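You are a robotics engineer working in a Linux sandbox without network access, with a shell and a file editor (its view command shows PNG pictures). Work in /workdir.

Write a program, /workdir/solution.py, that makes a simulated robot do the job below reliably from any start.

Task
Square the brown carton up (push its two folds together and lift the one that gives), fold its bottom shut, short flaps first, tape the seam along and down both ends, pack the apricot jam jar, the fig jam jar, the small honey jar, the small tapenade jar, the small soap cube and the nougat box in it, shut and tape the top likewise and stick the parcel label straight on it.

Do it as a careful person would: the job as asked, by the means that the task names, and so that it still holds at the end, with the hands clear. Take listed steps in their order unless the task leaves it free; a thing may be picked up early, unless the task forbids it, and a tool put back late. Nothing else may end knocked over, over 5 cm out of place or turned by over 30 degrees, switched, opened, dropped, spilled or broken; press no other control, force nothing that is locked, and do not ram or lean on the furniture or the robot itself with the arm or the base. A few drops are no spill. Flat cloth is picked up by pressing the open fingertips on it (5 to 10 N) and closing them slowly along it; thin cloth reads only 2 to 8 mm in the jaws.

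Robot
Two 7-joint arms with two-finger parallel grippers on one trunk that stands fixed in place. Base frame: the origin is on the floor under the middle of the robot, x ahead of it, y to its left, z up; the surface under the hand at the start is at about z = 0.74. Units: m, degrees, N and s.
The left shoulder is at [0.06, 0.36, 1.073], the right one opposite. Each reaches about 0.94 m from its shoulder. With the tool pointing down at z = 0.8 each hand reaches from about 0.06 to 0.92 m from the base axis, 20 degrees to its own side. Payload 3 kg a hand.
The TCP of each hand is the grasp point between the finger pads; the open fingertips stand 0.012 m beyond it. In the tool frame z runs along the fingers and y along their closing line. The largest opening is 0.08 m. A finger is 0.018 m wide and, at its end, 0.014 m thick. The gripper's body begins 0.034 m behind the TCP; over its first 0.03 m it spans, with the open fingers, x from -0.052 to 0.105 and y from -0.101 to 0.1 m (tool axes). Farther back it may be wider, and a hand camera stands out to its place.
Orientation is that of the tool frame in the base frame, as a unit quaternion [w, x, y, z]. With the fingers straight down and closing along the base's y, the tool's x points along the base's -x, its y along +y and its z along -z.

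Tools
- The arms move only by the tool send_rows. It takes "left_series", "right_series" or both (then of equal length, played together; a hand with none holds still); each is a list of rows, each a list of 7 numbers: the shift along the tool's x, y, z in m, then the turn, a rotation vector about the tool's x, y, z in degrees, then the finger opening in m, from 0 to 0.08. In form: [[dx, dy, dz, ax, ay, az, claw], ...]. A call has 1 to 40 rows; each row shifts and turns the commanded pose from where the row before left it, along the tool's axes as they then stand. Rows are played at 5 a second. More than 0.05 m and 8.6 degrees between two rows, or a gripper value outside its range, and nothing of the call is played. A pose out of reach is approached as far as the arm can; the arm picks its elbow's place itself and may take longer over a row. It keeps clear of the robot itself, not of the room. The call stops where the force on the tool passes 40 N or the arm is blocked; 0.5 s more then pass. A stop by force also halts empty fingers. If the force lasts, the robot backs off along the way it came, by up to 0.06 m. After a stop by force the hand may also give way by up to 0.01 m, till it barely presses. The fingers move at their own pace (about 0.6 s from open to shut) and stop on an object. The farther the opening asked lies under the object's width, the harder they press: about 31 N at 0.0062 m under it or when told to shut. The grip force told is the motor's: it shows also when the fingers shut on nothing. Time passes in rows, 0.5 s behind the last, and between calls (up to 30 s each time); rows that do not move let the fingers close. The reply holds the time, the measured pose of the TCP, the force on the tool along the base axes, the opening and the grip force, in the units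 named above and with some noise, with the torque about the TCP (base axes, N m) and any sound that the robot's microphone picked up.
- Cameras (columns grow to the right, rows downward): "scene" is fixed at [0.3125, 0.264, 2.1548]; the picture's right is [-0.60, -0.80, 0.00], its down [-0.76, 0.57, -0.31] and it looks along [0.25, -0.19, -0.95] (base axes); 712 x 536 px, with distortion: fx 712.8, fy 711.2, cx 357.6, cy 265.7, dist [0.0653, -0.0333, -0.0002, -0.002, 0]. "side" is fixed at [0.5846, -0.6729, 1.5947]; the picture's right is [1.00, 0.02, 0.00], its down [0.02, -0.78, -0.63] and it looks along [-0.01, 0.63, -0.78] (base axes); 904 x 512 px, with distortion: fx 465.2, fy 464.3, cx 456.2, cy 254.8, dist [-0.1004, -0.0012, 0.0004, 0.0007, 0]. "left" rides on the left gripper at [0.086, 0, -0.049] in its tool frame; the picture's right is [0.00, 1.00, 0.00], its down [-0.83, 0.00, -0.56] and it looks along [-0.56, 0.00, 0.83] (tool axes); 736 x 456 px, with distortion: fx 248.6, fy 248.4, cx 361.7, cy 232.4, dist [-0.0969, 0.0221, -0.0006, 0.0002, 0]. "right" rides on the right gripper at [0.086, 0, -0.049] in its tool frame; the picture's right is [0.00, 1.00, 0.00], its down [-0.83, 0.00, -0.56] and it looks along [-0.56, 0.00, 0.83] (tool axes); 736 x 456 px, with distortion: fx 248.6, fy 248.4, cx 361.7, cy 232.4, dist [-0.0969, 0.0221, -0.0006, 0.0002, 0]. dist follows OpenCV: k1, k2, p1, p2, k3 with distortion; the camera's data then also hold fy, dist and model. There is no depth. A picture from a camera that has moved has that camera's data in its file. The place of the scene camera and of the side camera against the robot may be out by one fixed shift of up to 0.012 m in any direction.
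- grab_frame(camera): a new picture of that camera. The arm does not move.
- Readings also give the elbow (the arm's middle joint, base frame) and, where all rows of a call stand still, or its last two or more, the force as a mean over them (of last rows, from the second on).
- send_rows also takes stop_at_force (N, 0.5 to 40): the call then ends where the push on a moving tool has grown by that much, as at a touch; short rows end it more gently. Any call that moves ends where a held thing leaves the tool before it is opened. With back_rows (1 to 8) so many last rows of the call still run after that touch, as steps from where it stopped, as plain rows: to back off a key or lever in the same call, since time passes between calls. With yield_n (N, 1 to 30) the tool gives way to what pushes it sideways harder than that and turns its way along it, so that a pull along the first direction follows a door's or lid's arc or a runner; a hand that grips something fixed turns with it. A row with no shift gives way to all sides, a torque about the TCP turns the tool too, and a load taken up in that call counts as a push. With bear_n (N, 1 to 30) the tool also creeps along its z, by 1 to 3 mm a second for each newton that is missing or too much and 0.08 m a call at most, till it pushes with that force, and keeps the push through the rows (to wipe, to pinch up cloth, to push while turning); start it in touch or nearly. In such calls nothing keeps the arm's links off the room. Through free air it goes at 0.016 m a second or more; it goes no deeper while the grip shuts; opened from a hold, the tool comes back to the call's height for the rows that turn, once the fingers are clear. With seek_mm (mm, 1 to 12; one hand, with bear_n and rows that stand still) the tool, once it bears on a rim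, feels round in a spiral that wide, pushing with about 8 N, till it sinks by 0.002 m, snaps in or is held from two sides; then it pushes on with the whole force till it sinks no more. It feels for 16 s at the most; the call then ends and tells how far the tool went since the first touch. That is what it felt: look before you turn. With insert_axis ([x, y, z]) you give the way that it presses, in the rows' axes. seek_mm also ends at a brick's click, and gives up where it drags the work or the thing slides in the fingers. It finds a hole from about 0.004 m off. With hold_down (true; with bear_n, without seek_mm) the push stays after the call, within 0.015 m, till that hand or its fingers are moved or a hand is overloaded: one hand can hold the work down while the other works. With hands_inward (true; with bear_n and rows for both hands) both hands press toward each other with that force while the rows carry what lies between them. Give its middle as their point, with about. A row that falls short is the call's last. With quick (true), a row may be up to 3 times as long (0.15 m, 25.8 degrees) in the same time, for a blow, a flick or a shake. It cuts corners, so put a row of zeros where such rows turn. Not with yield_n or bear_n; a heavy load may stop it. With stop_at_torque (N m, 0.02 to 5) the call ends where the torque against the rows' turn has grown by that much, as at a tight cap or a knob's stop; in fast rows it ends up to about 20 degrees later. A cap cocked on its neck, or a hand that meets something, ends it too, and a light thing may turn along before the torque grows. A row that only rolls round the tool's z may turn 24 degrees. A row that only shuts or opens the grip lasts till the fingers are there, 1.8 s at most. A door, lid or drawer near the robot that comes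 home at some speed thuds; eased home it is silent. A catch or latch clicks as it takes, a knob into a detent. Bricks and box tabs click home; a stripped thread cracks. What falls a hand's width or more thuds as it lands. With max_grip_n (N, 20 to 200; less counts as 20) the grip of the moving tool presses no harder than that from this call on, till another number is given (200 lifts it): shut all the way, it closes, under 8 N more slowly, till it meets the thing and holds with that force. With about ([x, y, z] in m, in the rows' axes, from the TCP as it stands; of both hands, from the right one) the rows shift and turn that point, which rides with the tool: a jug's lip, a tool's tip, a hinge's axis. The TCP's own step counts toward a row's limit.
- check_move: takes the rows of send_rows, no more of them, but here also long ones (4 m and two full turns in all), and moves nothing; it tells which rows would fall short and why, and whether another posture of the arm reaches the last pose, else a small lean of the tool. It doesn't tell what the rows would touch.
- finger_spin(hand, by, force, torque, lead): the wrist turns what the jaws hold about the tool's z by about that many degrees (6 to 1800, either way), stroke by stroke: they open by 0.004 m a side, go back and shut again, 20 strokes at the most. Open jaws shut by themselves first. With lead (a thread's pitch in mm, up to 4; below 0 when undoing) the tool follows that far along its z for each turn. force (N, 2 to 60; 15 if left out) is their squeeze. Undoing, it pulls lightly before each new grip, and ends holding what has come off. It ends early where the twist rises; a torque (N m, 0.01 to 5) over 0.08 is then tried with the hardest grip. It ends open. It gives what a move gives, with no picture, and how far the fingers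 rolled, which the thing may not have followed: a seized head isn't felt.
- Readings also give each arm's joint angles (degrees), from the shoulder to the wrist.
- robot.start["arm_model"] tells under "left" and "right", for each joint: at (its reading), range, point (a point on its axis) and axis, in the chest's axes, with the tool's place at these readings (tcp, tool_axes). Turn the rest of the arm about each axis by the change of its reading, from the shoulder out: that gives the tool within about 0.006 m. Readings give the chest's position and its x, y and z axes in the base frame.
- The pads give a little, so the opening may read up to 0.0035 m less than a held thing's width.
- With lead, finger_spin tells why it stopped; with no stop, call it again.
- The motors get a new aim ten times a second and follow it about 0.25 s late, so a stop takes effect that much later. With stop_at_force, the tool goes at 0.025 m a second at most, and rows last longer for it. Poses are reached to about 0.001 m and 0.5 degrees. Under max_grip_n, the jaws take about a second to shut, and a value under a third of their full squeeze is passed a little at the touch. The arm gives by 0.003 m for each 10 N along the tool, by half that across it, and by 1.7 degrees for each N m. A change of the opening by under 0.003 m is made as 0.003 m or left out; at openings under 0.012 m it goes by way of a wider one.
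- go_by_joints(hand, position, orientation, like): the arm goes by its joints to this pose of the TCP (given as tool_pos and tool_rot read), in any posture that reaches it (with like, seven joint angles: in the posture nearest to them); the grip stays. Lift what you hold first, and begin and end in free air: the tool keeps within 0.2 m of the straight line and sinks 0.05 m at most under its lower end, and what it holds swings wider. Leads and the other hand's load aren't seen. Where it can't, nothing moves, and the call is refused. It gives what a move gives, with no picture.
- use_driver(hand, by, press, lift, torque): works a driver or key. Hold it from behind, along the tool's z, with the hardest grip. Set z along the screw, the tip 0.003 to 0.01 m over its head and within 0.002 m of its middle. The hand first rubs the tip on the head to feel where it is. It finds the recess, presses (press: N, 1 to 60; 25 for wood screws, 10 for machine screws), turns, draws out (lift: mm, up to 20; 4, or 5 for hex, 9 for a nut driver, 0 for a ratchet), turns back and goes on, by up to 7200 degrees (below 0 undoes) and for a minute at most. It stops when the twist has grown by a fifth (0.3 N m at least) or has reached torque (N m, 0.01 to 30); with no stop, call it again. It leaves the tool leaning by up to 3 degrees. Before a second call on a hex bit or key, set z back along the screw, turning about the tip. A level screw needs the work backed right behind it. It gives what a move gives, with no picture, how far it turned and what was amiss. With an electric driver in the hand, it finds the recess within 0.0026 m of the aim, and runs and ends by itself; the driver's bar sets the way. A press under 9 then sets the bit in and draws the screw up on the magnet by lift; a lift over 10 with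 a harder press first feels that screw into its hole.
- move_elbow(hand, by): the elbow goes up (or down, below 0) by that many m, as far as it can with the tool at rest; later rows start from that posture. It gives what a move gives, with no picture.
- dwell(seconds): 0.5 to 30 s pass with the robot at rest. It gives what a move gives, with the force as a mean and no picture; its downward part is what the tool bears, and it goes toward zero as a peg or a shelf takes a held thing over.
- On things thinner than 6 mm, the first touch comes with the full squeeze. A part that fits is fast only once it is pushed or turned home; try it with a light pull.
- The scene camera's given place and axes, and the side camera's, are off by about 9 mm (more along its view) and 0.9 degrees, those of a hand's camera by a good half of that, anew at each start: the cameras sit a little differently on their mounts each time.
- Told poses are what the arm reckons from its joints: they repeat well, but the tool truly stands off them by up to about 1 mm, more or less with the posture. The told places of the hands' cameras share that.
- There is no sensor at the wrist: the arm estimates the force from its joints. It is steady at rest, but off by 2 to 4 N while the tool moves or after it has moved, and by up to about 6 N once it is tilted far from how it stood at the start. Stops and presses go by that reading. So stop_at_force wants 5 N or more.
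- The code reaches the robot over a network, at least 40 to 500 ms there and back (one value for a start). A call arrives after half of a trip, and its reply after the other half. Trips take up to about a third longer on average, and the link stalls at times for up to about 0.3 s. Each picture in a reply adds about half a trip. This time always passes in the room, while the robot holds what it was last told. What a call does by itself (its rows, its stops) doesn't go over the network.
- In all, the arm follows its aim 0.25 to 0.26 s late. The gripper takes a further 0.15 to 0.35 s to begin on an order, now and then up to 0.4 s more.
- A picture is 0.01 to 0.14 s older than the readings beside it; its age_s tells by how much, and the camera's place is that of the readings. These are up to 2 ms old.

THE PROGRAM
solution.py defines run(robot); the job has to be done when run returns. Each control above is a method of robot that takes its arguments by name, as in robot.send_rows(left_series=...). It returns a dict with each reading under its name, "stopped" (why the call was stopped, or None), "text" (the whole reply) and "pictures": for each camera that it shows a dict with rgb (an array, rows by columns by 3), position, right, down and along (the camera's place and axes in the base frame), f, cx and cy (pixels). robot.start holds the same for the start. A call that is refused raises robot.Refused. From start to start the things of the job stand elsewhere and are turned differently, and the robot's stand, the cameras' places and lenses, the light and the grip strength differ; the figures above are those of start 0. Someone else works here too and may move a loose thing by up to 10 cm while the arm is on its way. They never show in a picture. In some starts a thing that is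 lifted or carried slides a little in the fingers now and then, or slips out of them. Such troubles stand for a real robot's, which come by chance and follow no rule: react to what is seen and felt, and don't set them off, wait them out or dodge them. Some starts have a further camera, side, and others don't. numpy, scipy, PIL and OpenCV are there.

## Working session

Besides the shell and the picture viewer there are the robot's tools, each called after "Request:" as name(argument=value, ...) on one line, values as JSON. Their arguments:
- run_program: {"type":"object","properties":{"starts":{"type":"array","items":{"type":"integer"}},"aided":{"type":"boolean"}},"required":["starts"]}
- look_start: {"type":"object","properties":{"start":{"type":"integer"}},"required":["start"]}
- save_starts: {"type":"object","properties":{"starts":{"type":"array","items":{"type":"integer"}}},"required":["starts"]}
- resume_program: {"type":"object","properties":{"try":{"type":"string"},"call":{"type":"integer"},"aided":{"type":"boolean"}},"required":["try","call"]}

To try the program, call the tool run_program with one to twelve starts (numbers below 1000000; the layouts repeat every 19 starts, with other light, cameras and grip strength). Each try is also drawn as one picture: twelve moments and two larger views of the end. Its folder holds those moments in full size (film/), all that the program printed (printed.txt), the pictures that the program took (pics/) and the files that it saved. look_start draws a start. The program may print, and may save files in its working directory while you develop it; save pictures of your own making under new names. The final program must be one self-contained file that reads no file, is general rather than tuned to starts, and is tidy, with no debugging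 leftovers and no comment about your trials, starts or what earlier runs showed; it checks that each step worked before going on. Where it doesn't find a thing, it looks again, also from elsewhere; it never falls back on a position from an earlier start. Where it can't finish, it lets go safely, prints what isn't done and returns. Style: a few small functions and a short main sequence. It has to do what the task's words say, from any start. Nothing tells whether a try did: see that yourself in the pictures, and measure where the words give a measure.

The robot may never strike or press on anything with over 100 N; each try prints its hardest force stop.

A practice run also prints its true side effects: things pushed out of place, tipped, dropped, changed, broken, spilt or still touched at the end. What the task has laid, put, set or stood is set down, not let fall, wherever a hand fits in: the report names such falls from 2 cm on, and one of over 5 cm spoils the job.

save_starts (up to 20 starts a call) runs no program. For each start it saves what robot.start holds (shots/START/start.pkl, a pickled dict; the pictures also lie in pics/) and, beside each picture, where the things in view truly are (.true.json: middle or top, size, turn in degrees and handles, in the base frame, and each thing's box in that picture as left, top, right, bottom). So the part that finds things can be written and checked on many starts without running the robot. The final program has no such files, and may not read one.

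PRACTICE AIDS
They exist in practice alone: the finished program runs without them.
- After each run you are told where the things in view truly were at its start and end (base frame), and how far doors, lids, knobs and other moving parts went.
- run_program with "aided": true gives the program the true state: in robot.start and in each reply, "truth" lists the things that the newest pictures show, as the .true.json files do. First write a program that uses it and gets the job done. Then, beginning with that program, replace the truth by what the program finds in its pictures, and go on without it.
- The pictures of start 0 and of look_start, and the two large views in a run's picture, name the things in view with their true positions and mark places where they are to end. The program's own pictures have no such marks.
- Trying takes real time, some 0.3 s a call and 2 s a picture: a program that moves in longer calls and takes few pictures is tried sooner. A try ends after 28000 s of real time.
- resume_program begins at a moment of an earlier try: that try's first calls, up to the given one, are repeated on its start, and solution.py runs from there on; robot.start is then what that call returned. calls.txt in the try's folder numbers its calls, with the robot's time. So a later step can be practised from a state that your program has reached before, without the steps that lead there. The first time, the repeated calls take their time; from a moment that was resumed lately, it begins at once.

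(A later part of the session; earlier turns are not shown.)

```bash
cd /workdir && sed -n 1,330p src/c_box.py
```

```text
# ---------------------------------------------------------------- squaring and turning the carton

FLAT = {'flat': 2, 'gaping': 14, 'wide': 27}     # how far the flat carton is open: at first, and where it has sprung back
LYING = {'tube': lying_shape(0.1025, 0.0725, (-1, 1)), 'on end': lying_shape(0.0725, 0.1025, (-1,)),
         **{form: flat_shape(angle) for form, angle in FLAT.items()}}
UPRIGHT, AJAR, SHUT = (0, 0, 0, 0), (90, 90, 52, 52), (90, 90, 90, 90)


class Box(namedtuple('Box', 'x y yaw form height', defaults=(0.0,))):
    """The carton: its form is a way of lying or, where it stands, the angles of its flaps. The seam runs `along`."""

    @property
    def shape(self):
        return LYING.get(self.form) or box_shape(self.height, self.form)

    @property
    def along(self):
        return turn(Z, self.yaw) @ X

    @property
    def across(self):
        return turn(Z, self.yaw) @ Y

    def at(self, along=0.0, across=0.0, up=0.0):
        return vec(self.x, self.y, TABLE + self.height + up) + along * self.along + across * self.across

    def holds(self, pose):
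        offset = vec(*pose[:2], 0) - self.at()
        return abs(offset @ self.along) < HALF_LONG and abs(offset @ self.across) < HALF_WIDE

    def hinge(self, side):
        if abs(side @ self.along) > 0.5:
            return self.at(up=-0.0045) + HALF_LONG * side
        return self.at(up=-0.0015) + HALF_WIDE * side


def raised(poses, by):
    return {h: (p[0] + by * Z, *p[1:]) for h, p in poses.items()}


def free_place(wanted, half, yaw, things, xs):
    """The place near `wanted`, at one of the xs, where an oblong keeps clear of the things (x, y, radius)."""
    def merit(place):
        beyond = np.abs((things[:, :2] - place) @ turn(Z, yaw)[:2, :2]) - half
        room = np.linalg.norm(np.maximum(beyond, 0), axis=1) + np.minimum(beyond.max(1), 0) - things[:, 2]
        return min(room.min(), 0.02) - 0.05 * np.linalg.norm(place - wanted)
    return max((vec(x, y) for x in xs for y in wanted[1] + np.arange(-0.12, 0.121, 0.005)), key=merit)


def drag_flat(arms, flat, goal):
    """Presses on the middle of the flat carton and draws it over the table."""
    hand, middle, end = 'left' if flat.y > 0 else 'right', flat.at(up=0.0155), goal.at(up=0.0155)
    arms.home()
    arms.move({hand: [(middle + 0.1 * Z,), (middle + 0.013 * Z,)]})
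    arms.move({hand: [(middle,), (end + 0.005 * unit(end - middle),)]}, 0.01)
    arms.shift(hand, 0.1 * Z)


def at_folds(x, y, yaw, squeeze, angle=2, leans=(12, 12), press=0.0):
    """Both hands at the folds of the carton, which lies flat around (x, y) and is opened by `angle`."""
    u = turn(Z, yaw) @ X
    fixed = vec(x, y, TABLE + 0.006) - (0.17 - squeeze) * u
    gives = (vec(x, y, TABLE + 0.0078 + 0.14 * sin(angle) - press)
             + (0.03 + 0.14 * cos(angle) + 0.003 * sin(angle) - squeeze) * u)
    left, right = lean(-u, -leans[0], -1), lean(u, -leans[1], -1)
    return {'left': (fixed + left @ vec(0.009, 0, -0.0075), left, 0.05),
            'right': (gives + right @ vec(0.009, 0, -0.001), right, 0.05)}


def slide_flat(arms, flat, place):
    """Takes the flat carton by its folds and slides it to `place`, its folds left and right."""
    def poses(squeeze, up=0.0, pose=flat[:3]):
        return raised(at_folds(*pose, squeeze, FLAT[flat.form]), up)

    arms.follow([poses(0.025, 0.1), poses(0.025, 0.022)], 0.03)
    arms.follow([poses(-0.012, 0.018), poses(-0.012, 0.001), poses(0.002)], 0.005)
    arms.follow([poses(0.002, 0, pose) for pose in np.linspace(flat[:3], (*place, -90), 7)], 0.015, 4)


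def part_layers(arms, x, y):
    """Pushes the folds together and lifts them a little, so that the lower layer sags away."""
    arms.follow([at_folds(x, y, -90, 0.003), raised(at_folds(x, y, -90, 0.003), 0.02)]
                + [raised(at_folds(x, y, -90, s, leans=(-2, -2)), 0.02) for s in (0.003, 0.009)], 0.003, 4)


def open_tube(arms, x, y):
    """Goes on pushing, lifts the fold that gives and bends the tube past square."""
    def opened(angle, shift=0.105, squeeze=0.003, left=-15):
        back = max(0.0, 0.0273 - 0.0655 / np.tan(np.radians(angle)))       # the wall meets the left hand's body
        press = np.interp(angle, (50, 85, 100, 150), (0, 0.008, 0.008, 0.003))
        leans = left, np.interp(angle, (30, 45, 85), (12, 25, 40))
        poses = at_folds(x, y - shift, -90, squeeze, angle, leans, press)
        poses['left'] = (poses['left'][0] + vec(0, back, 0.0055 if left < 0 else 0.001), *poses['left'][1:])
        return poses

    arms.follow([opened(20, 0, 0.006, 10), opened(30, 0, 0.004, 10), opened(38, 0, 0.004, 10)], 0.007)
    arms.follow([opened(38, 0.05, 0.004, 8), opened(45, 0.105, 0.004, 0)], 0.012)
    arms.follow([opened(55, squeeze=0.004)], 0.004)
    arms.follow([opened(a) for a in (65, 75, 85, 93, 100)], 0.008)
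    arms.move({'left': [(arms.aim['left'][0] + by,) for by in (vec(0, 0.01, 0.03), vec(0, 0.14, 0.2))]})
    arms.move({'right': [opened(a, squeeze=0.002)['right'] for a in arc(107, 137, 6)]}, 0.012)
    arms.call('dwell', seconds=8)                   # the creases take a while to set
    arms.move({'right': [opened(a, squeeze=0)['right'] for a in arc(130, 80, 10)]}, 0.012)
    arms.shift('right', vec(0, -0.02, 0.08), step=0.02)


def square_up(arms, flat, tube):
    slide_flat(arms, flat, (tube.x, tube.y + 0.02))
    if flat.form == 'flat':
        part_layers(arms, tube.x, tube.y + 0.02)
    open_tube(arms, tube.x, tube.y + 0.02)


def pinch_card(arms):
    if not 0.0005 < arms.grip('right', 0.0) < 0.008:
        raise Failed('the fingers did not find the flap')


def stand_up(arms, lying, end):
    """Pinches the upper flap of the lying carton and stands it as `end`, with that flap on top."""
    reach = HALF_WIDE if end.yaw else HALF_LONG
    grasp, target = lying.at(-0.092, 0, 2 * reach + 0.002), end.at(up=0.0435) + reach * X
    level, halfway, upright = (turn(Y, a) @ frame(X, -Y) for a in (0, 45, 90))
    arms.home('left')
    arms.posture('right', USUAL, *arms.aim['right'])
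    arms.move({'right': [(grasp - 0.03 * X + 0.12 * Z, upright, 0.05), (grasp - 0.06 * X + 0.08 * Z, halfway),
                         (grasp - 0.05 * lying.along, turn(Z, lying.yaw) @ level)]})
    arms.go('right', grasp, step=0.015)
    pinch_card(arms)
    arms.move({'right': [(vec(*grasp[:2], 1.0),), (vec(*(grasp + target)[:2] / 2, 1.03), halfway),
                         (vec(*target[:2], 1.0), upright), (target + 0.02 * Z,)]}, 0.025, 6)
    arms.go('right', target, step=0.006)
    arms.grip('right', 0.03)
    arms.shift('right', 0.08 * Z)


def swing_round(arms, box, end):
    """Pinches the far long flap and turns the standing carton till it stands as `end`."""
    grasp, target = (b.hinge(-b.across) + (FLAP - 0.025) * Z for b in (box, end))
    arms.home('left')
    arms.move({'right': [(grasp + 0.08 * Z, down(box.yaw), 0.04), (grasp,)]}, 0.03)
    pinch_card(arms)
    arms.move({'right': [(grasp + 0.01 * Z,), (target + 0.01 * Z, down(end.yaw)), (target,)]}, 0.01, 6)
    arms.grip('right', 0.03)
    arms.shift('right', 0.08 * Z)


def tip_over(arms, box, goal):
    """Takes the carton between both hands and stands it on an end, open toward the robot."""
    def poses(corner, roll, gap, yaw=0.0):
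        rot = turn(Z, yaw) @ turn(Y, roll - 50)
        return {h: (corner + rot @ (s * (0.0835 + gap) - 0.024 * Z), rot @ lean(s, 8, -1), 0.024)
                for h, s in SIDES.items()}

    start, end = box.at(-0.103), goal.at(0.05, 0, 0.206)
    arms.follow([poses(start + 0.12 * Z, 50, 0.08, box.yaw), poses(start + 0.06 * Z, 0, 0.06, box.yaw)])
    for hand in HANDS:
        arms.posture(hand, (7, 16, 36, 137, -107, 41, 46))
    arms.follow([poses(start + 0.02 * Z, 0, 0.02, box.yaw), poses(start, 0, 0.012, box.yaw)])
    arms.follow([poses(start, 0, -0.004, box.yaw)], 0.004)
    arms.follow([poses(start + (end - start) * r / 90 * (X + Y) + (0.206 * sin(r) + ON_FLAPS * (cos(r) - 1) + 0.02) * Z,
                       r, -0.004, box.yaw * (1 - r / 90)) for r in arc(0, 90)], 0.02, 5)
    arms.follow([poses(end, 90, -0.004), poses(end, 90, 0.015)], 0.005)
    arms.follow([poses(end + 0.1 * Z - 0.04 * X, 50, 0.06)])


def slide_shut(arms, box, goal):
    """Takes the shut carton between both hands and slides it over the table."""
    def poses(place, gap, up=-0.015):
        return {h: touch(place.at(up=up) + (HALF_WIDE + 0.0015) * side, side, lean(side, 8, -1), 0.06, gap)
                for h, side in zip(HANDS, (place.across, -place.across))}

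    arms.follow([poses(box, 0.06, 0.12), poses(box, 0.02, 0.04), poses(box, 0.012)])
    arms.follow([poses(box, -0.004)], 0.004)
    arms.follow([poses(Box(*pose, *box[3:]), -0.004) for pose in np.linspace(box[:3], goal[:3], 5)] + [poses(goal, 0.012)], 0.008, 3)
    arms.follow([poses(goal, 0.04, 0.1)])


# ---------------------------------------------------------------- flaps

def on_flap(box, side, angle, rot, claw, face=1, gap=0.0, lever=0.054):
    """Pose that touches a flap's outer (1) or inner (-1) face. Angle 0 is upright, 90 shut."""
    radius = np.interp(angle, (30, 70), (lever, 0.04))
    tilt = np.degrees(np.arctan2(rot[:, 2] @ side, -rot[2, 2]))
    edge = box.hinge(side) + FLAP * (Z * cos(angle) - side * sin(angle))
    angle = max(angle, tilt) if face > 0 else min(angle, tilt)      # else its edge meets the finger's side
    outward, normal = Z * cos(angle) - side * sin(angle), face * (side * cos(angle) + Z * sin(angle))
    return touch(edge - (FLAP - radius) * outward, normal, rot, claw, gap + 0.0015)


def bend_pair(arms, box, left, first, last, leans, camera=-1):
    """Bends two opposite flaps, the left hand's toward `left`, to an angle and eases them back to rest.

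    `leans` holds how far each hand leans outward at a flap that is spread and at one that is upright.
    """
    first, last = vec(*first), np.broadcast_to(last, 2)
    face, ways = np.sign(last[0] - first[0]), np.abs(last - first)
    rest = last - face * np.minimum(ways, 60)

    def poses(angles, gap=0.0):
        return {h: on_flap(box, s, a, lean(s, np.interp(a, (-50, 0), tilts), camera), 0.06, face, gap)
                for h, s, a, tilts in zip(HANDS, (left, -left), angles, leans)}
    arms.follow([raised(poses(first, 0.018), 0.07), poses(first, 0.018)])
    arms.follow([poses(first + face * np.minimum(a, ways)) for a in arc(0, ways.max())], 0.01)
    arms.follow([poses(a) for a in arc(last, rest)] + [raised(poses(rest, 0.01), 0.08)], 0.02)


def bend_long(arms, box, last, leans):
    bend_pair(arms, box, box.across, box.form[2:], last, [leans] * 2)


def bend_short(arms, box, last):
    """Bends the short flaps from the sides or, where the seam points ahead, from the near and the far end."""
    if box.yaw > 45:
        bend_pair(arms, box, box.along, box.form[1::-1], last, [(75, 75)] * 2, 1)
    else:
        arms.move({'left': (box.at(-0.15, 0.15, 0.17), down(0)), 'right': (box.at(0.1, -0.15, 0.17), down(90))})
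        back = 285 * np.linalg.norm(overshoot('right', box.at(0.182), 0.785))       # leaning back, a hand reaches farther
        bend_pair(arms, box, -box.along, box.form[:2], last, [(10, 28), (-back, 14 - back / 2)])


def on_seam(box, up, swing=45, lift=0):
    """Left hand with one finger on the left flap; swung round that finger, the other one comes onto the right flap."""
    side, fingers = turn(Z, swing) @ box.across, turn(Z, swing) @ box.along
    return touch(box.at(-0.008, 0.029, up) - 0.037 * fingers, Z, turn(side, lift) @ lean(side, 30, -1), 0.06)


def on_flank(box, up):
    """Left hand with both fingers on the left flap, out of the gun's way."""
    return touch(box.at(-0.02, 0.05, up), Z, lean(box.across, 45, -1), 0.08)


def fold_long_flaps(arms, box):
    """Holds the short flaps down and folds the long ones over them; the left hand keeps them shut."""
    holder = lean(box.across, 20)

    def hold(up):
        return touch(box.at(across=0.0085, up=up), Z, holder, 0.08)

    def right(angle, gap=0.0):
        pos, rot, claw = on_flap(box, -box.across, angle, lean(-box.across, 70), 0.02, gap=gap, lever=0.066)
        return pos + 0.03 * box.along, rot, claw

    def left(angle, gap=0.0):
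        pos, rot, claw = on_flap(box, box.across, angle, lean(box.across, 30, -1), 0.06, gap=gap)
        return pos - 0.045 * box.along, rot, claw

    arms.move({'left': [(box.at(0, 0.1, 0.17), down(), 0.08), hold(0.1)],
               'right': [(box.at(0.03, -0.17, 0.12), down()), right(-30, 0.015)]})
    if box.form not in (AJAR, SHUT):
        arms.move({'left': [hold(0.05), hold(-0.008)]}, 0.008)
    arms.move({'right': [right(a) for a in arc(-30, 60)]}, 0.008)
    arms.shift('left', -0.11 * holder[:, 2], step=0.02)
    arms.move({'left': [(box.at(-0.04, 0.16, 0.15), down()), (box.at(-0.04, 0.16, 0.13), left(0)[1]), left(-30, 0.025)]})
    arms.move({'left': [left(a) for a in arc(-30, 60)]}, 0.008)
    arms.follow([{'left': left(a), 'right': right(a)} for a in (75, 90)], 0.006)
    arms.move({'left': [on_seam(box, -0.001, swing, 5) for swing in arc(0, 45)] + [on_seam(box, -0.0045)]}, 0.008, 6)
    arms.move({'right': [right(80), (box.at(0.03, -0.15, 0.12),)]}, 0.025)


# ---------------------------------------------------------------- tape

ROLLER = vec(-0.188, -0.034, 0.0)       # the gun's roller, seen from the hand that holds it
RISING = ((0, 20, 40, 55, 68, 82, 100), (0, 0, 10, 30, 55, 80, 90),     # the gun's pitch and swing, the roller's height
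          (0.029, 0.0285, 0.0265, 0.0235, 0.04, 0.06, 0.07))


def on_handle(gun, spin=0):
    return placed((-0.046, -0.016, TABLE + 0.029), gun)[0, 0], down(gun[2] + spin)


def grip_gun(arms, grasp, rot, force=200):
    """Takes the handle as deep as the hand gets down; returns by how much that falls short."""
    arms.go('right', grasp + 0.2 * Z, rot, 0.055)
    if not arms.go('right', grasp + 0.02 * Z, step=0.005, stop_at_force=10):
        arms.go('right', grasp, step=0.0015, stop_at_force=10)
    short = arms.aim['right'][0][2] - grasp[2]
    if short > 0.001:
        arms.shift('right', 0.003 * Z)
    if short > 0.016 or abs(arms.grip('right', 0.0, max_grip_n=force) - 0.022) > 0.003:
        raise Failed('the fingers did not find the handle of the tape gun')
    return short


def lay_gun(arms, gun, height, spin=0, clear=np.inf):
    """Carries the held gun at this height to the pose `gun` and lays it down; it is turned where y is under `clear`."""
    grasp, rot = on_handle(gun, spin)
    over = grasp + height * Z
    aside = vec(over[0], min(over[1], clear), over[2])
    arms.move({'right': [(vec(*arms.aim['right'][0][:2], over[2]),), (aside,), (aside, rot), (over,), (grasp + 0.025 * Z,)]}, 0.015, 5)
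    arms.go('right', grasp, step=0.0025, stop_at_force=8)
    arms.grip('right', 0.05)
    arms.shift('right', 0.15 * Z)


def topple_gun(arms, gun):
    """Eases the gun, which stands on an edge, over onto its plate."""
    fits = {side: fit([arms.view('right')], standing_gun_shape(side), gun, (0.04, 0.04, 10)) for side in (1, -1)}
    side = max(fits, key=lambda side: fits[side][1])
    gun = fits[side][0]
    note('topple', fits)  #D
    over_roll = placed((0.012, 0, TABLE + 0.097), gun)[0, 0]
    rot = turn(turn(Z, gun[2]) @ Y, -20) @ down((gun[2] + 90) % 180 - 90)     # leans away from the nose
    arms.move({'right': [(over_roll + 0.16 * Z, rot, 0.08), (over_roll + 0.1 * Z,)]})
    arms.go('right', over_roll, step=0.005, stop_at_force=8)
    aside = side * turn(Z, gun[2]) @ Y      # the finger rises with the roll; a level push would only slide the gun
    arms.move({'right': [(over_roll + on * aside + up * Z,) for on, up in ((0.014, 0), (0.04, 0.016), (0.09, 0.021))]}, 0.005, stop_at_force=10)
    arms.shift('right', 0.14 * Z)


def flip_gun(arms, gun, goal):
    """Lifts the upturned gun by the end of its handle, so that it swings down in a light grip, and lays it over at `goal`."""
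    def swung(pose, side, angle, height=0.285):
        point = placed((0.145 - 0.285 * cos(angle), 0.016 * side, TABLE + 0.029 + height * sin(angle)), pose)[0, 0]
        return point - overshoot('right', point, 0.775) * sin(angle)

    grip_gun(arms, swung(gun, 1, 0), down((gun[2] + 90) % 180 - 90), force=20)
    half_turn = 180 * (abs(gun[2]) < 90) + goal[2]
    arms.move({'right': [(swung(gun, 1, a),) for a in arc(0, 60)] + [(swung(gun, 1, 90, 0.3),)]}, 0.015)
    arms.move({'right': [(swung(goal, -1, 90, 0.3), down(half_turn / 2)),
                         (None, turn(turn(Z, goal[2]) @ Y, -20) @ down(half_turn))]}, 0.02, 6)
    arms.go('right', swung(goal, -1, 90, 0.24), step=0.003, stop_at_force=6)
    height = arms.aim['right'][0][2] - TABLE - 0.029
    arms.move({'right': [(swung(goal, -1, a, height),) for a in arc(90, 0)]}, 0.012)
    arms.grip('right', 0.05, max_grip_n=200)
    arms.go('right', swung(goal, -1, 0) + 0.2 * Z, down(half_turn))
```

```bash
cd /workdir && sed -n 330,620p src/c_box.py
```

```text
class Taping:
    """One run of the held gun, whose roller is led through points (along, up, tilt, across) around the carton."""

    END = HALF_LONG + 0.0015

    def __init__(self, arms, box):
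        self.arms, self.box, self.slip, self.point, self.heard, self.torn = arms, box, np.zeros(3), None, '', False
        self.low = max(-0.052, 0.005 - box.height / 2)      # the tabs end short of those that come from below
        self.taken = self.see_gun()

    def hand(self, roller, rot):
        """Hand pose that puts the roller's axle there, however the gun has slipped."""
        held = rot @ turn(Y, self.slip[2])
        return roller - rot @ ROLLER - held @ vec(self.slip[0], 0, self.slip[1]), held

    def pose(self, along, up, tilt, across=0.0, twist=0.0):
        pos, rot = self.hand(self.box.at(along, across, up), turn(self.box.across, -tilt) @ frame(self.box.across, Z))
        return pos, turn(self.box.across, twist) @ rot

    def rising(self, gun):
        """Hand poses that bring the gun upright. The table bears its nose till it hangs steeply, as it may pivot in the grip."""
        grasp, rot = on_handle(gun)
        first, last = (grasp + rot @ ROLLER)[:2], vec(0.68, min(gun[1], self.box.y - 0.19))
        poses = []
        for part in np.linspace(0, 1, 13):
            pitch, swing, up = (np.interp(part, np.linspace(0, 1, 7), values) for values in RISING)
            rot = turn(Z, gun[2] + part * (self.box.yaw - gun[2])) @ turn(Y, pitch) @ turn(X, swing) @ down()
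            poses.append(self.hand(vec(*first + part * (last - first), TABLE + up), rot))
        return poses

    def see_gun(self):
        """Where the gun is seen along the hand's x and z, and how it is turned between the fingers."""
        view, (pos, rot) = copy(self.arms.view('right')), self.arms.pose('right')
        axes = rot @ frame(-Y, X)
        view.place, view.axes = ZOOM * (view.place - pos) @ axes, axes.T @ view.axes
        straight, turned = (fit([view], held_gun_shape(), np.zeros(3), (0.022 * ZOOM, 0.015 * ZOOM, spin)) for spin in (0, 15))
        pose, merit = turned if turned[1] > straight[1] + 0.08 else straight
        note('gun seen', f0(pose / (ZOOM, ZOOM, 1), K3 * 10), merit); inhand('')  #D
        return pose / (ZOOM, ZOOM, 1) if merit > FAIR else np.zeros(3)

    def roll(self, points, step=0.008, twist=4.0):
        """Returns how far the roller is held back (along, up) at the last point, some 0.45 mm a newton."""
        self.point = points[-1]
        self.arms.move({'right': [self.pose(*p) for p in points]}, step, twist)
        self.heard += self.arms.reading['text'].partition('heard')[2]
        if self.arms.width('right') > 0.027 + 0.0005 * sum(points[-1][4:]):
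            raise Failed('the tape gun is caught')
        (pos, rot), (aim, aim_rot) = self.arms.pose('right'), self.arms.aim['right']
        lag = pos - aim + (rot - aim_rot) @ ROLLER
        return vec(lag @ self.box.along, lag[2], 0)

    def press(self, point, way, give, free):
        """Moves the roller from `point` along `way`, and no farther, till the card holds it back by `give`."""
        width, gone, length = self.arms.width('right'), 0.0, np.linalg.norm(way)
        while True:
            held = (self.roll([point + gone * unit(way)], 0.004) - free) @ unit(give)
            miss, prised = np.linalg.norm(give) - held, self.arms.width('right') > width + 0.0004
            if miss < 0.0004 or prised or gone >= length:
                note('press', f0((gone, held), 1e4), prised)  #D
                return point + gone * unit(way)
            gone = min(length, gone + max(0.8 * miss, 0.001))

    def start_tape(self, far, free, give):
        """Rolls up the far wall; returns whether the tape has stuck. Twisted against the handle, a weak grip presses harder."""
        width = self.arms.width('right')
        for twist in (0, 0.7, 1.5, 3, 6, 9, 12, 15, 18):
            if (self.roll([(far, self.low, -10, 0, twist)]) - free)[0] > give:
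                break
            if twist > 2 and self.arms.width('right') < width + 0.00015 * (twist - 2):
                raise Failed('the carton slides away from the roller')
        note('twist', twist)  #D
        self.roll([(far, -0.006, -10, 0, 1.1 * twist)])
        self.slip[0] -= 0.0005 * twist          # the handle creeps down as it is twisted
        self.roll([(far, -0.006, -10)])
        return ' rip' in self.heard

    def up_far_wall(self):
        """Sticks the tape's end on and leads it round the edge; returns the roller's height for the seam."""
        self.roll([(self.END + 0.03, self.low, -10, -0.125), (self.END + 0.028, self.low, -10)], 0.02)
        slip = self.see_gun() - self.taken
        self.slip = slip * (np.abs(slip) > (0.004, 0.004, 4))
        free = self.roll([(self.END + 0.022, self.low, -10)])
        far = self.press(vec(self.END + 0.012, self.low, -10), -0.013 * X, vec(0.0062, 0, 0), free)[0] - 0.001
        for give in (0.006, 0.0075, 0.009):
            if self.start_tape(far, free, give):
                self.heard = ''
                self.roll([(far - 0.004 + 0.012 * cos(a), 0.016 * sin(a), -10) for a in (0, 30, 60, 90)], 0.004)
                return self.press(vec(far - 0.014, 0.014, -10), -0.013 * Y, vec(0, 0.0028, 0), free)[1]
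            self.roll([(far + 0.012, -0.006, -10), (far + 0.012, self.low, -10), (far, self.low, -10)])
        raise Failed('no tape is heard coming off the roll')

    def along_seam(self, up):
        """The left hand holds the seam shut till the tape does, and then steps aside."""
        self.roll([(self.END - 0.04, up, -5), (0.036, up, -5)])
        self.arms.move({'left': [on_seam(self.box, 0.004), on_flank(self.box, 0.004), on_flank(self.box, -0.004)]}, 0.01, 6)
        self.roll([(-0.017, up, 0), (-0.047, up, 20), (-0.072, up - 0.001, 40), (0.008 - self.END, up - 0.001, 55)])
        self.roll([(-self.END - 0.004, up + 0.003, 62), (-self.END - 0.017, 0.012, 70), (-self.END - 0.026, -0.006, 78)], 0.004)

    def down_near_wall(self):
        """The left hand backs the carton from behind; tilting the gun at the end brings its blade onto the tape."""
        def behind(gap, up):
            return touch(box.at(self.END, 0.005, up), box.along, lean(box.across, 15, -1), 0.0, gap)

        arms, box, low = self.arms, self.box, self.low
        free = self.roll([(-self.END - 0.021, -0.006, 78)], 0.004)
        arms.move({'left': [on_flank(box, 0.03), behind(0.014, 0.03), behind(0.008, -0.018)]}, 0.02)
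        arms.move({'left': behind(-0.001, -0.018)}, 0.004)
        near = self.press(vec(-self.END - 0.014, -0.006, 78), 0.012 * X, vec(-0.0028, -0.0022, 0), free)[0] + 0.001
        self.torn = 'snap' in self.heard
        self.roll([(near, low, 78)], 0.005)
        self.heard = ''
        self.roll([(near, low, 55), (near - 0.001, low, 46), (near - 0.001, low, 36)], twist=3)
        if 'snap' not in self.heard:
            self.roll([(near - 0.001, low, 28)], twist=3)
        self.roll([(near - 0.035, low, 36), (near - 0.035, low + 0.01, 30, -0.13)], 0.02)
        arms.move({'left': [behind(0.01, -0.018), behind(0.01, 0.06), (box.at(-0.05, 0.22, 0.2), lean(Y, 0, -1), 0.08)]})

    def break_off(self):
        """Takes the roller off the card and out to the side."""
        along, up, tilt = self.point[:3]
        off, over = vec(along + 0.015 * np.sign(along), up, tilt), vec(along + 0.015 * np.sign(along), 0.04, min(tilt, 30))
        for point in (*np.linspace(off, over, 5)[1:], (*over, -0.15)):
            with suppress(OutOfReach):
                self.arms.move({'right': self.pose(*point)}, 0.02, 5)

    def run(self, gun):
        """Tapes the carton and lays the gun back in its place, also where the run has to be broken off."""
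        self.arms.move({'right': self.rising(gun)}, 0.02, 5)
        try:
            self.along_seam(self.up_far_wall())
            self.down_near_wall()
        except Failed as trouble:
            if self.arms.width('right') < 0.015:
                raise
            print('Trouble:', trouble)
            self.break_off()
        for first in (12, 9, 6, 3):
            with suppress(OutOfReach):
                self.arms.move({'right': self.rising(gun)[first:first - 3:-1]}, 0.02, 5)
        self.arms.move({'right': self.rising(gun)[0]}, 0.004, stop_at_force=10)
        self.arms.grip('right', 0.05)
        self.arms.shift('right', 0.15 * Z)


# ---------------------------------------------------------------- packing

def reaching(at):
    """The turn that leans the left hand back where it would not get there with its fingers straight down."""
    away = vec(*at[:2], 0) - SHOULDERS['left'] * (X + Y)
    return turn(np.cross(away, Z), np.clip(285 * (np.linalg.norm(away) - 0.785), 0, 25))


def over_good(good, at, up=0.0, spin=0):
    end, row = good.slot
    yaw = spin + (0 if end else (at[2] + 135) % 90 - 45)
    rot = turn(Z, yaw) @ lean(Y, -10 if row > 0 else 0, -1)     # leaning lifts the camera clear of the left flap
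    return vec(*at[:2], TRAY + good.height - good.grip + 0.012 + up), reaching(at) @ rot, 0.066


def take_good(arms, good, at, spin):
    """Looks at the thing once more from just above it, and takes it."""
    arms.move({'left': [over_good(good, at, 0.13, spin), over_good(good, at, 0.07, spin)]})
    at, merit = fit([arms.view('left')], good_shape(good, TRAY), at, (0.015, 0.015, 0 if good.slot[0] else 10))
    if merit < CLEAR:
        raise Failed(f'the {good.name} is no longer there')
    arms.move({'left': over_good(good, at, 0.03, spin)})
    blocked = arms.move({'left': over_good(good, at, 0, spin)}, 0.005, stop_at_force=10)
    if blocked or abs(arms.grip('left', 0.02) - good.width) > 0.013:
        raise Failed(f'the fingers did not find the {good.name}')


def put_good(arms, box, good):
    """Stands the held thing in its slot."""
    end, row = good.slot
    tilt = turn(Z, box.yaw) @ turn(Y, -15 * end)    # keeps the outer finger off the end wall
    base = box.at(0.066 * end, 0.003 + 0.033 * row, 0.008 + 0.007 * abs(end) - box.height)
    held, rot, _ = over_good(good, (0, 0, 0))
    target = base + (held[2] - TRAY) * tilt[:, 2]
    if not end:                                     # the hand is as long as the carton and stays above it
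        target[2] = box.at(up=-0.033 + 0.003 * (row > 0))[2]
    arms.move({'left': [(vec(*arms.aim['left'][0][:2], 0.94),), (vec(*target[:2], 0.94), tilt @ rot), (target + 0.04 * Z,)]}, 0.025)
    arms.go('left', target, step=0.008)
    arms.grip('left', arms.width('left') + 0.008)
    arms.move({'left': [(target + 0.02 * tilt[:, 2],), (vec(*target[:2], 0.93),)]}, 0.02)


def take_fallen_jar(arms, good, at):
    """Looks from two sides which end is the lid, and takes that with the camera beyond it; returns the hand's yaw."""
    views = []
    for yaw in (-40, 40):
        arms.go('left', vec(*at[:2], 0.91), reaching(at) @ down(yaw), 0.08)
        views.append(arms.view('left'))
    at, merit = fit(views, fallen_jar_shape(good), at, (0.021, 0.021, 180))
    note('fallen', f0(at, K3), merit, truly(good.name))  #D
    if merit < FAIR:
        raise Failed(f'the {good.name} is no longer there')
    lid = placed((0.02, 0, TRAY + 0.026), at)[0, 0]
    bearing = np.degrees(np.arctan2(*(lid - SHOULDERS['left'])[1::-1]))
    yaw = bearing + np.clip((at[2] - bearing - 45) % 360 - 135, -112, 202)      # as far as the wrist turns
    rot = reaching(lid) @ down(yaw) @ turn(Y, -10)
    arms.move({'left': [(vec(*lid[:2], 0.91), reaching(lid) @ down(yaw), 0.062), (lid + 0.06 * Z, rot)]})
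    arms.go('left', lid, step=0.003, stop_at_force=8)
    if arms.aim['left'][0][2] > lid[2] + 0.012 or abs(arms.grip('left', 0.02) - good.width) > 0.012:
        raise Failed(f'the fingers did not find the {good.name}')
    return yaw


def stand_jar(arms, yaw, spot):
    """Leans the hand over till the jar is nearly upright, and sets it down at the spot."""
    lid, rot = vec(*spot[:2], TRAY + 0.049), down(120) @ turn(Y, 68)
    arms.move({'left': [(vec(*arms.aim['left'][0][:2], 0.9),), (lid + 0.12 * Z, down((yaw + 120) / 2)),
                        (None, down(120)), (lid + 0.08 * Z, rot), (lid + 0.02 * Z,)]}, 0.025)
    arms.go('left', lid, step=0.002, stop_at_force=6)
    arms.grip('left', 0.07)
    arms.move({'left': [(lid + 0.01 * Z - 0.05 * rot[:, 2],), (lid + 0.15 * Z - 0.05 * rot[:, 2],)]}, 0.02)


# ---------------------------------------------------------------- label

Pinch = namedtuple('Pinch', 'roll skew at_feeder at_carton')     # how the hand holds the label; the arm's postures
PINCHES = (Pinch(1, 35, (10, 18, -5, 140, -110, 50, 45), (45, 27, 9, 120, -70, 68, 25)),
           Pinch(-1, 8, (-25, 16, 3, 138, 115, 38, -55), (20, 20, 18, 130, -120, 25, -125)))
LABEL_AT = (-0.008, 0.027)


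def on_label(pinch, bend, ahead, pitch, claw=0.0):
    """Hand pose, one finger above the other, that holds the label's end just behind the point where it bends."""
    way = ahead * cos(pitch) - Z * sin(pitch)
    rot = frame(way, pinch.roll * np.cross(ahead, Z)) @ turn(Y, pinch.skew)
    return bend - 0.022 * way - 0.012 * rot[:, 2], rot, claw


def take_label(arms, label):
    """Pinches the end that overhangs the feeder and peels the label off."""
    ahead = turn(Z, label[2]) @ X
    pinch = PINCHES[int(label[2] - np.degrees(np.arctan2(*(label - SHOULDERS['right'])[1::-1])) > 12)]
    bend = vec(*label[:2], FEEDER + 0.002) - 0.019 * ahead
    arms.move({'right': on_label(pinch, bend - 0.02 * ahead + 0.2 * Z, ahead, 90, 0.06)})
    arms.posture('right', pinch.at_feeder, *on_label(pinch, bend + 0.15 * Z, ahead, 35)[:2])
    arms.move({'right': on_label(pinch, bend - 0.04 * ahead + 0.028 * Z, ahead, 35, 0.06)})
    arms.move({'right': on_label(pinch, bend, ahead, 35, 0.06)}, 0.01)
    arms.grip('right', 0.0)
    grasp = arms.aim['right'][0]
    arms.move({'right': [(grasp + up * Z + on * ahead,) for up, on in ((0.05, 0.018), (0.13, 0.025), (0.2, 0))]}, 0.008)
    snap('label_held', 'right')  #D
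    return pinch


def lay_label(arms, box, pinch):
    """Sets the free end down, holds it there with the left hand and draws the finger out from under the other end."""
    def hold(along, up, claw=0.0):
        return on_label(pinch, box.at(LABEL_AT[0] + along, LABEL_AT[1], up), box.along, 40, claw)

    def press(along, up, tilt=0, aside=0.0):
        return touch(box.at(LABEL_AT[0] + along, LABEL_AT[1] + aside, up), Z, lean(box.along, tilt, -1), 0.03)

    midway = np.mean([pinch.at_feeder, pinch.at_carton], 0), *on_label(pinch, vec(0.57, -0.22, 1.04), X, 80)[:2]
    arms.go('left', vec(0.59, 0.37, 1.06), lean(Y, 0, -1), 0.03)
    arms.posture('right', *midway)
    with suppress(Failed):
        arms.posture('right', pinch.at_carton, *on_label(pinch, vec(0.56, 0, 1.02), X, 40)[:2])
    arms.move({'right': [hold(0, 0.16), hold(0, 0.09)]}, 0.02)
    snap('label_over', 'right', 'left')  #D
    arms.move({'right': [hold(-0.001, 0.049), hold(-0.011, 0.035), hold(-0.016, 0.02), hold(-0.018, 0.008)]}, 0.005)
    snap('label_down', 'right', 'left')  #D
    arms.move({'left': [press(0.042, 0.12, 20, 0.18), press(0.042, 0.025, 32, 0.04), press(0.042, 0.012, 32)]})
    arms.move({'left': [press(0.042, -0.005, 32), ()]}, 0.005)
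    snap('label_pressed', 'right', 'left')  #D
    arms.grip('right', 0.014)
    arms.move({'right': [hold(-0.045, 0.008, 0.014), hold(-0.07, 0.015, 0.014)]}, 0.005)
    snap('label_out', 'right', 'left')  #D
    arms.move({'right': [(box.at(-0.12, -0.1, 0.07),), (box.at(-0.08, -0.2, 0.2),)]})
    with suppress(Failed):
        arms.posture('right', *midway)
        arms.posture('right', USUAL, vec(0.53, -0.3, 1.08), down())
    dabs = [press(along, up) for along in (0.012, -0.012, -0.032, -0.046) for up in (0.012, -0.005, -0.005, 0.012)]
    arms.move({'left': [press(0.042, 0.015, 32), press(0.012, 0.02)] + dabs}, 0.007)
```

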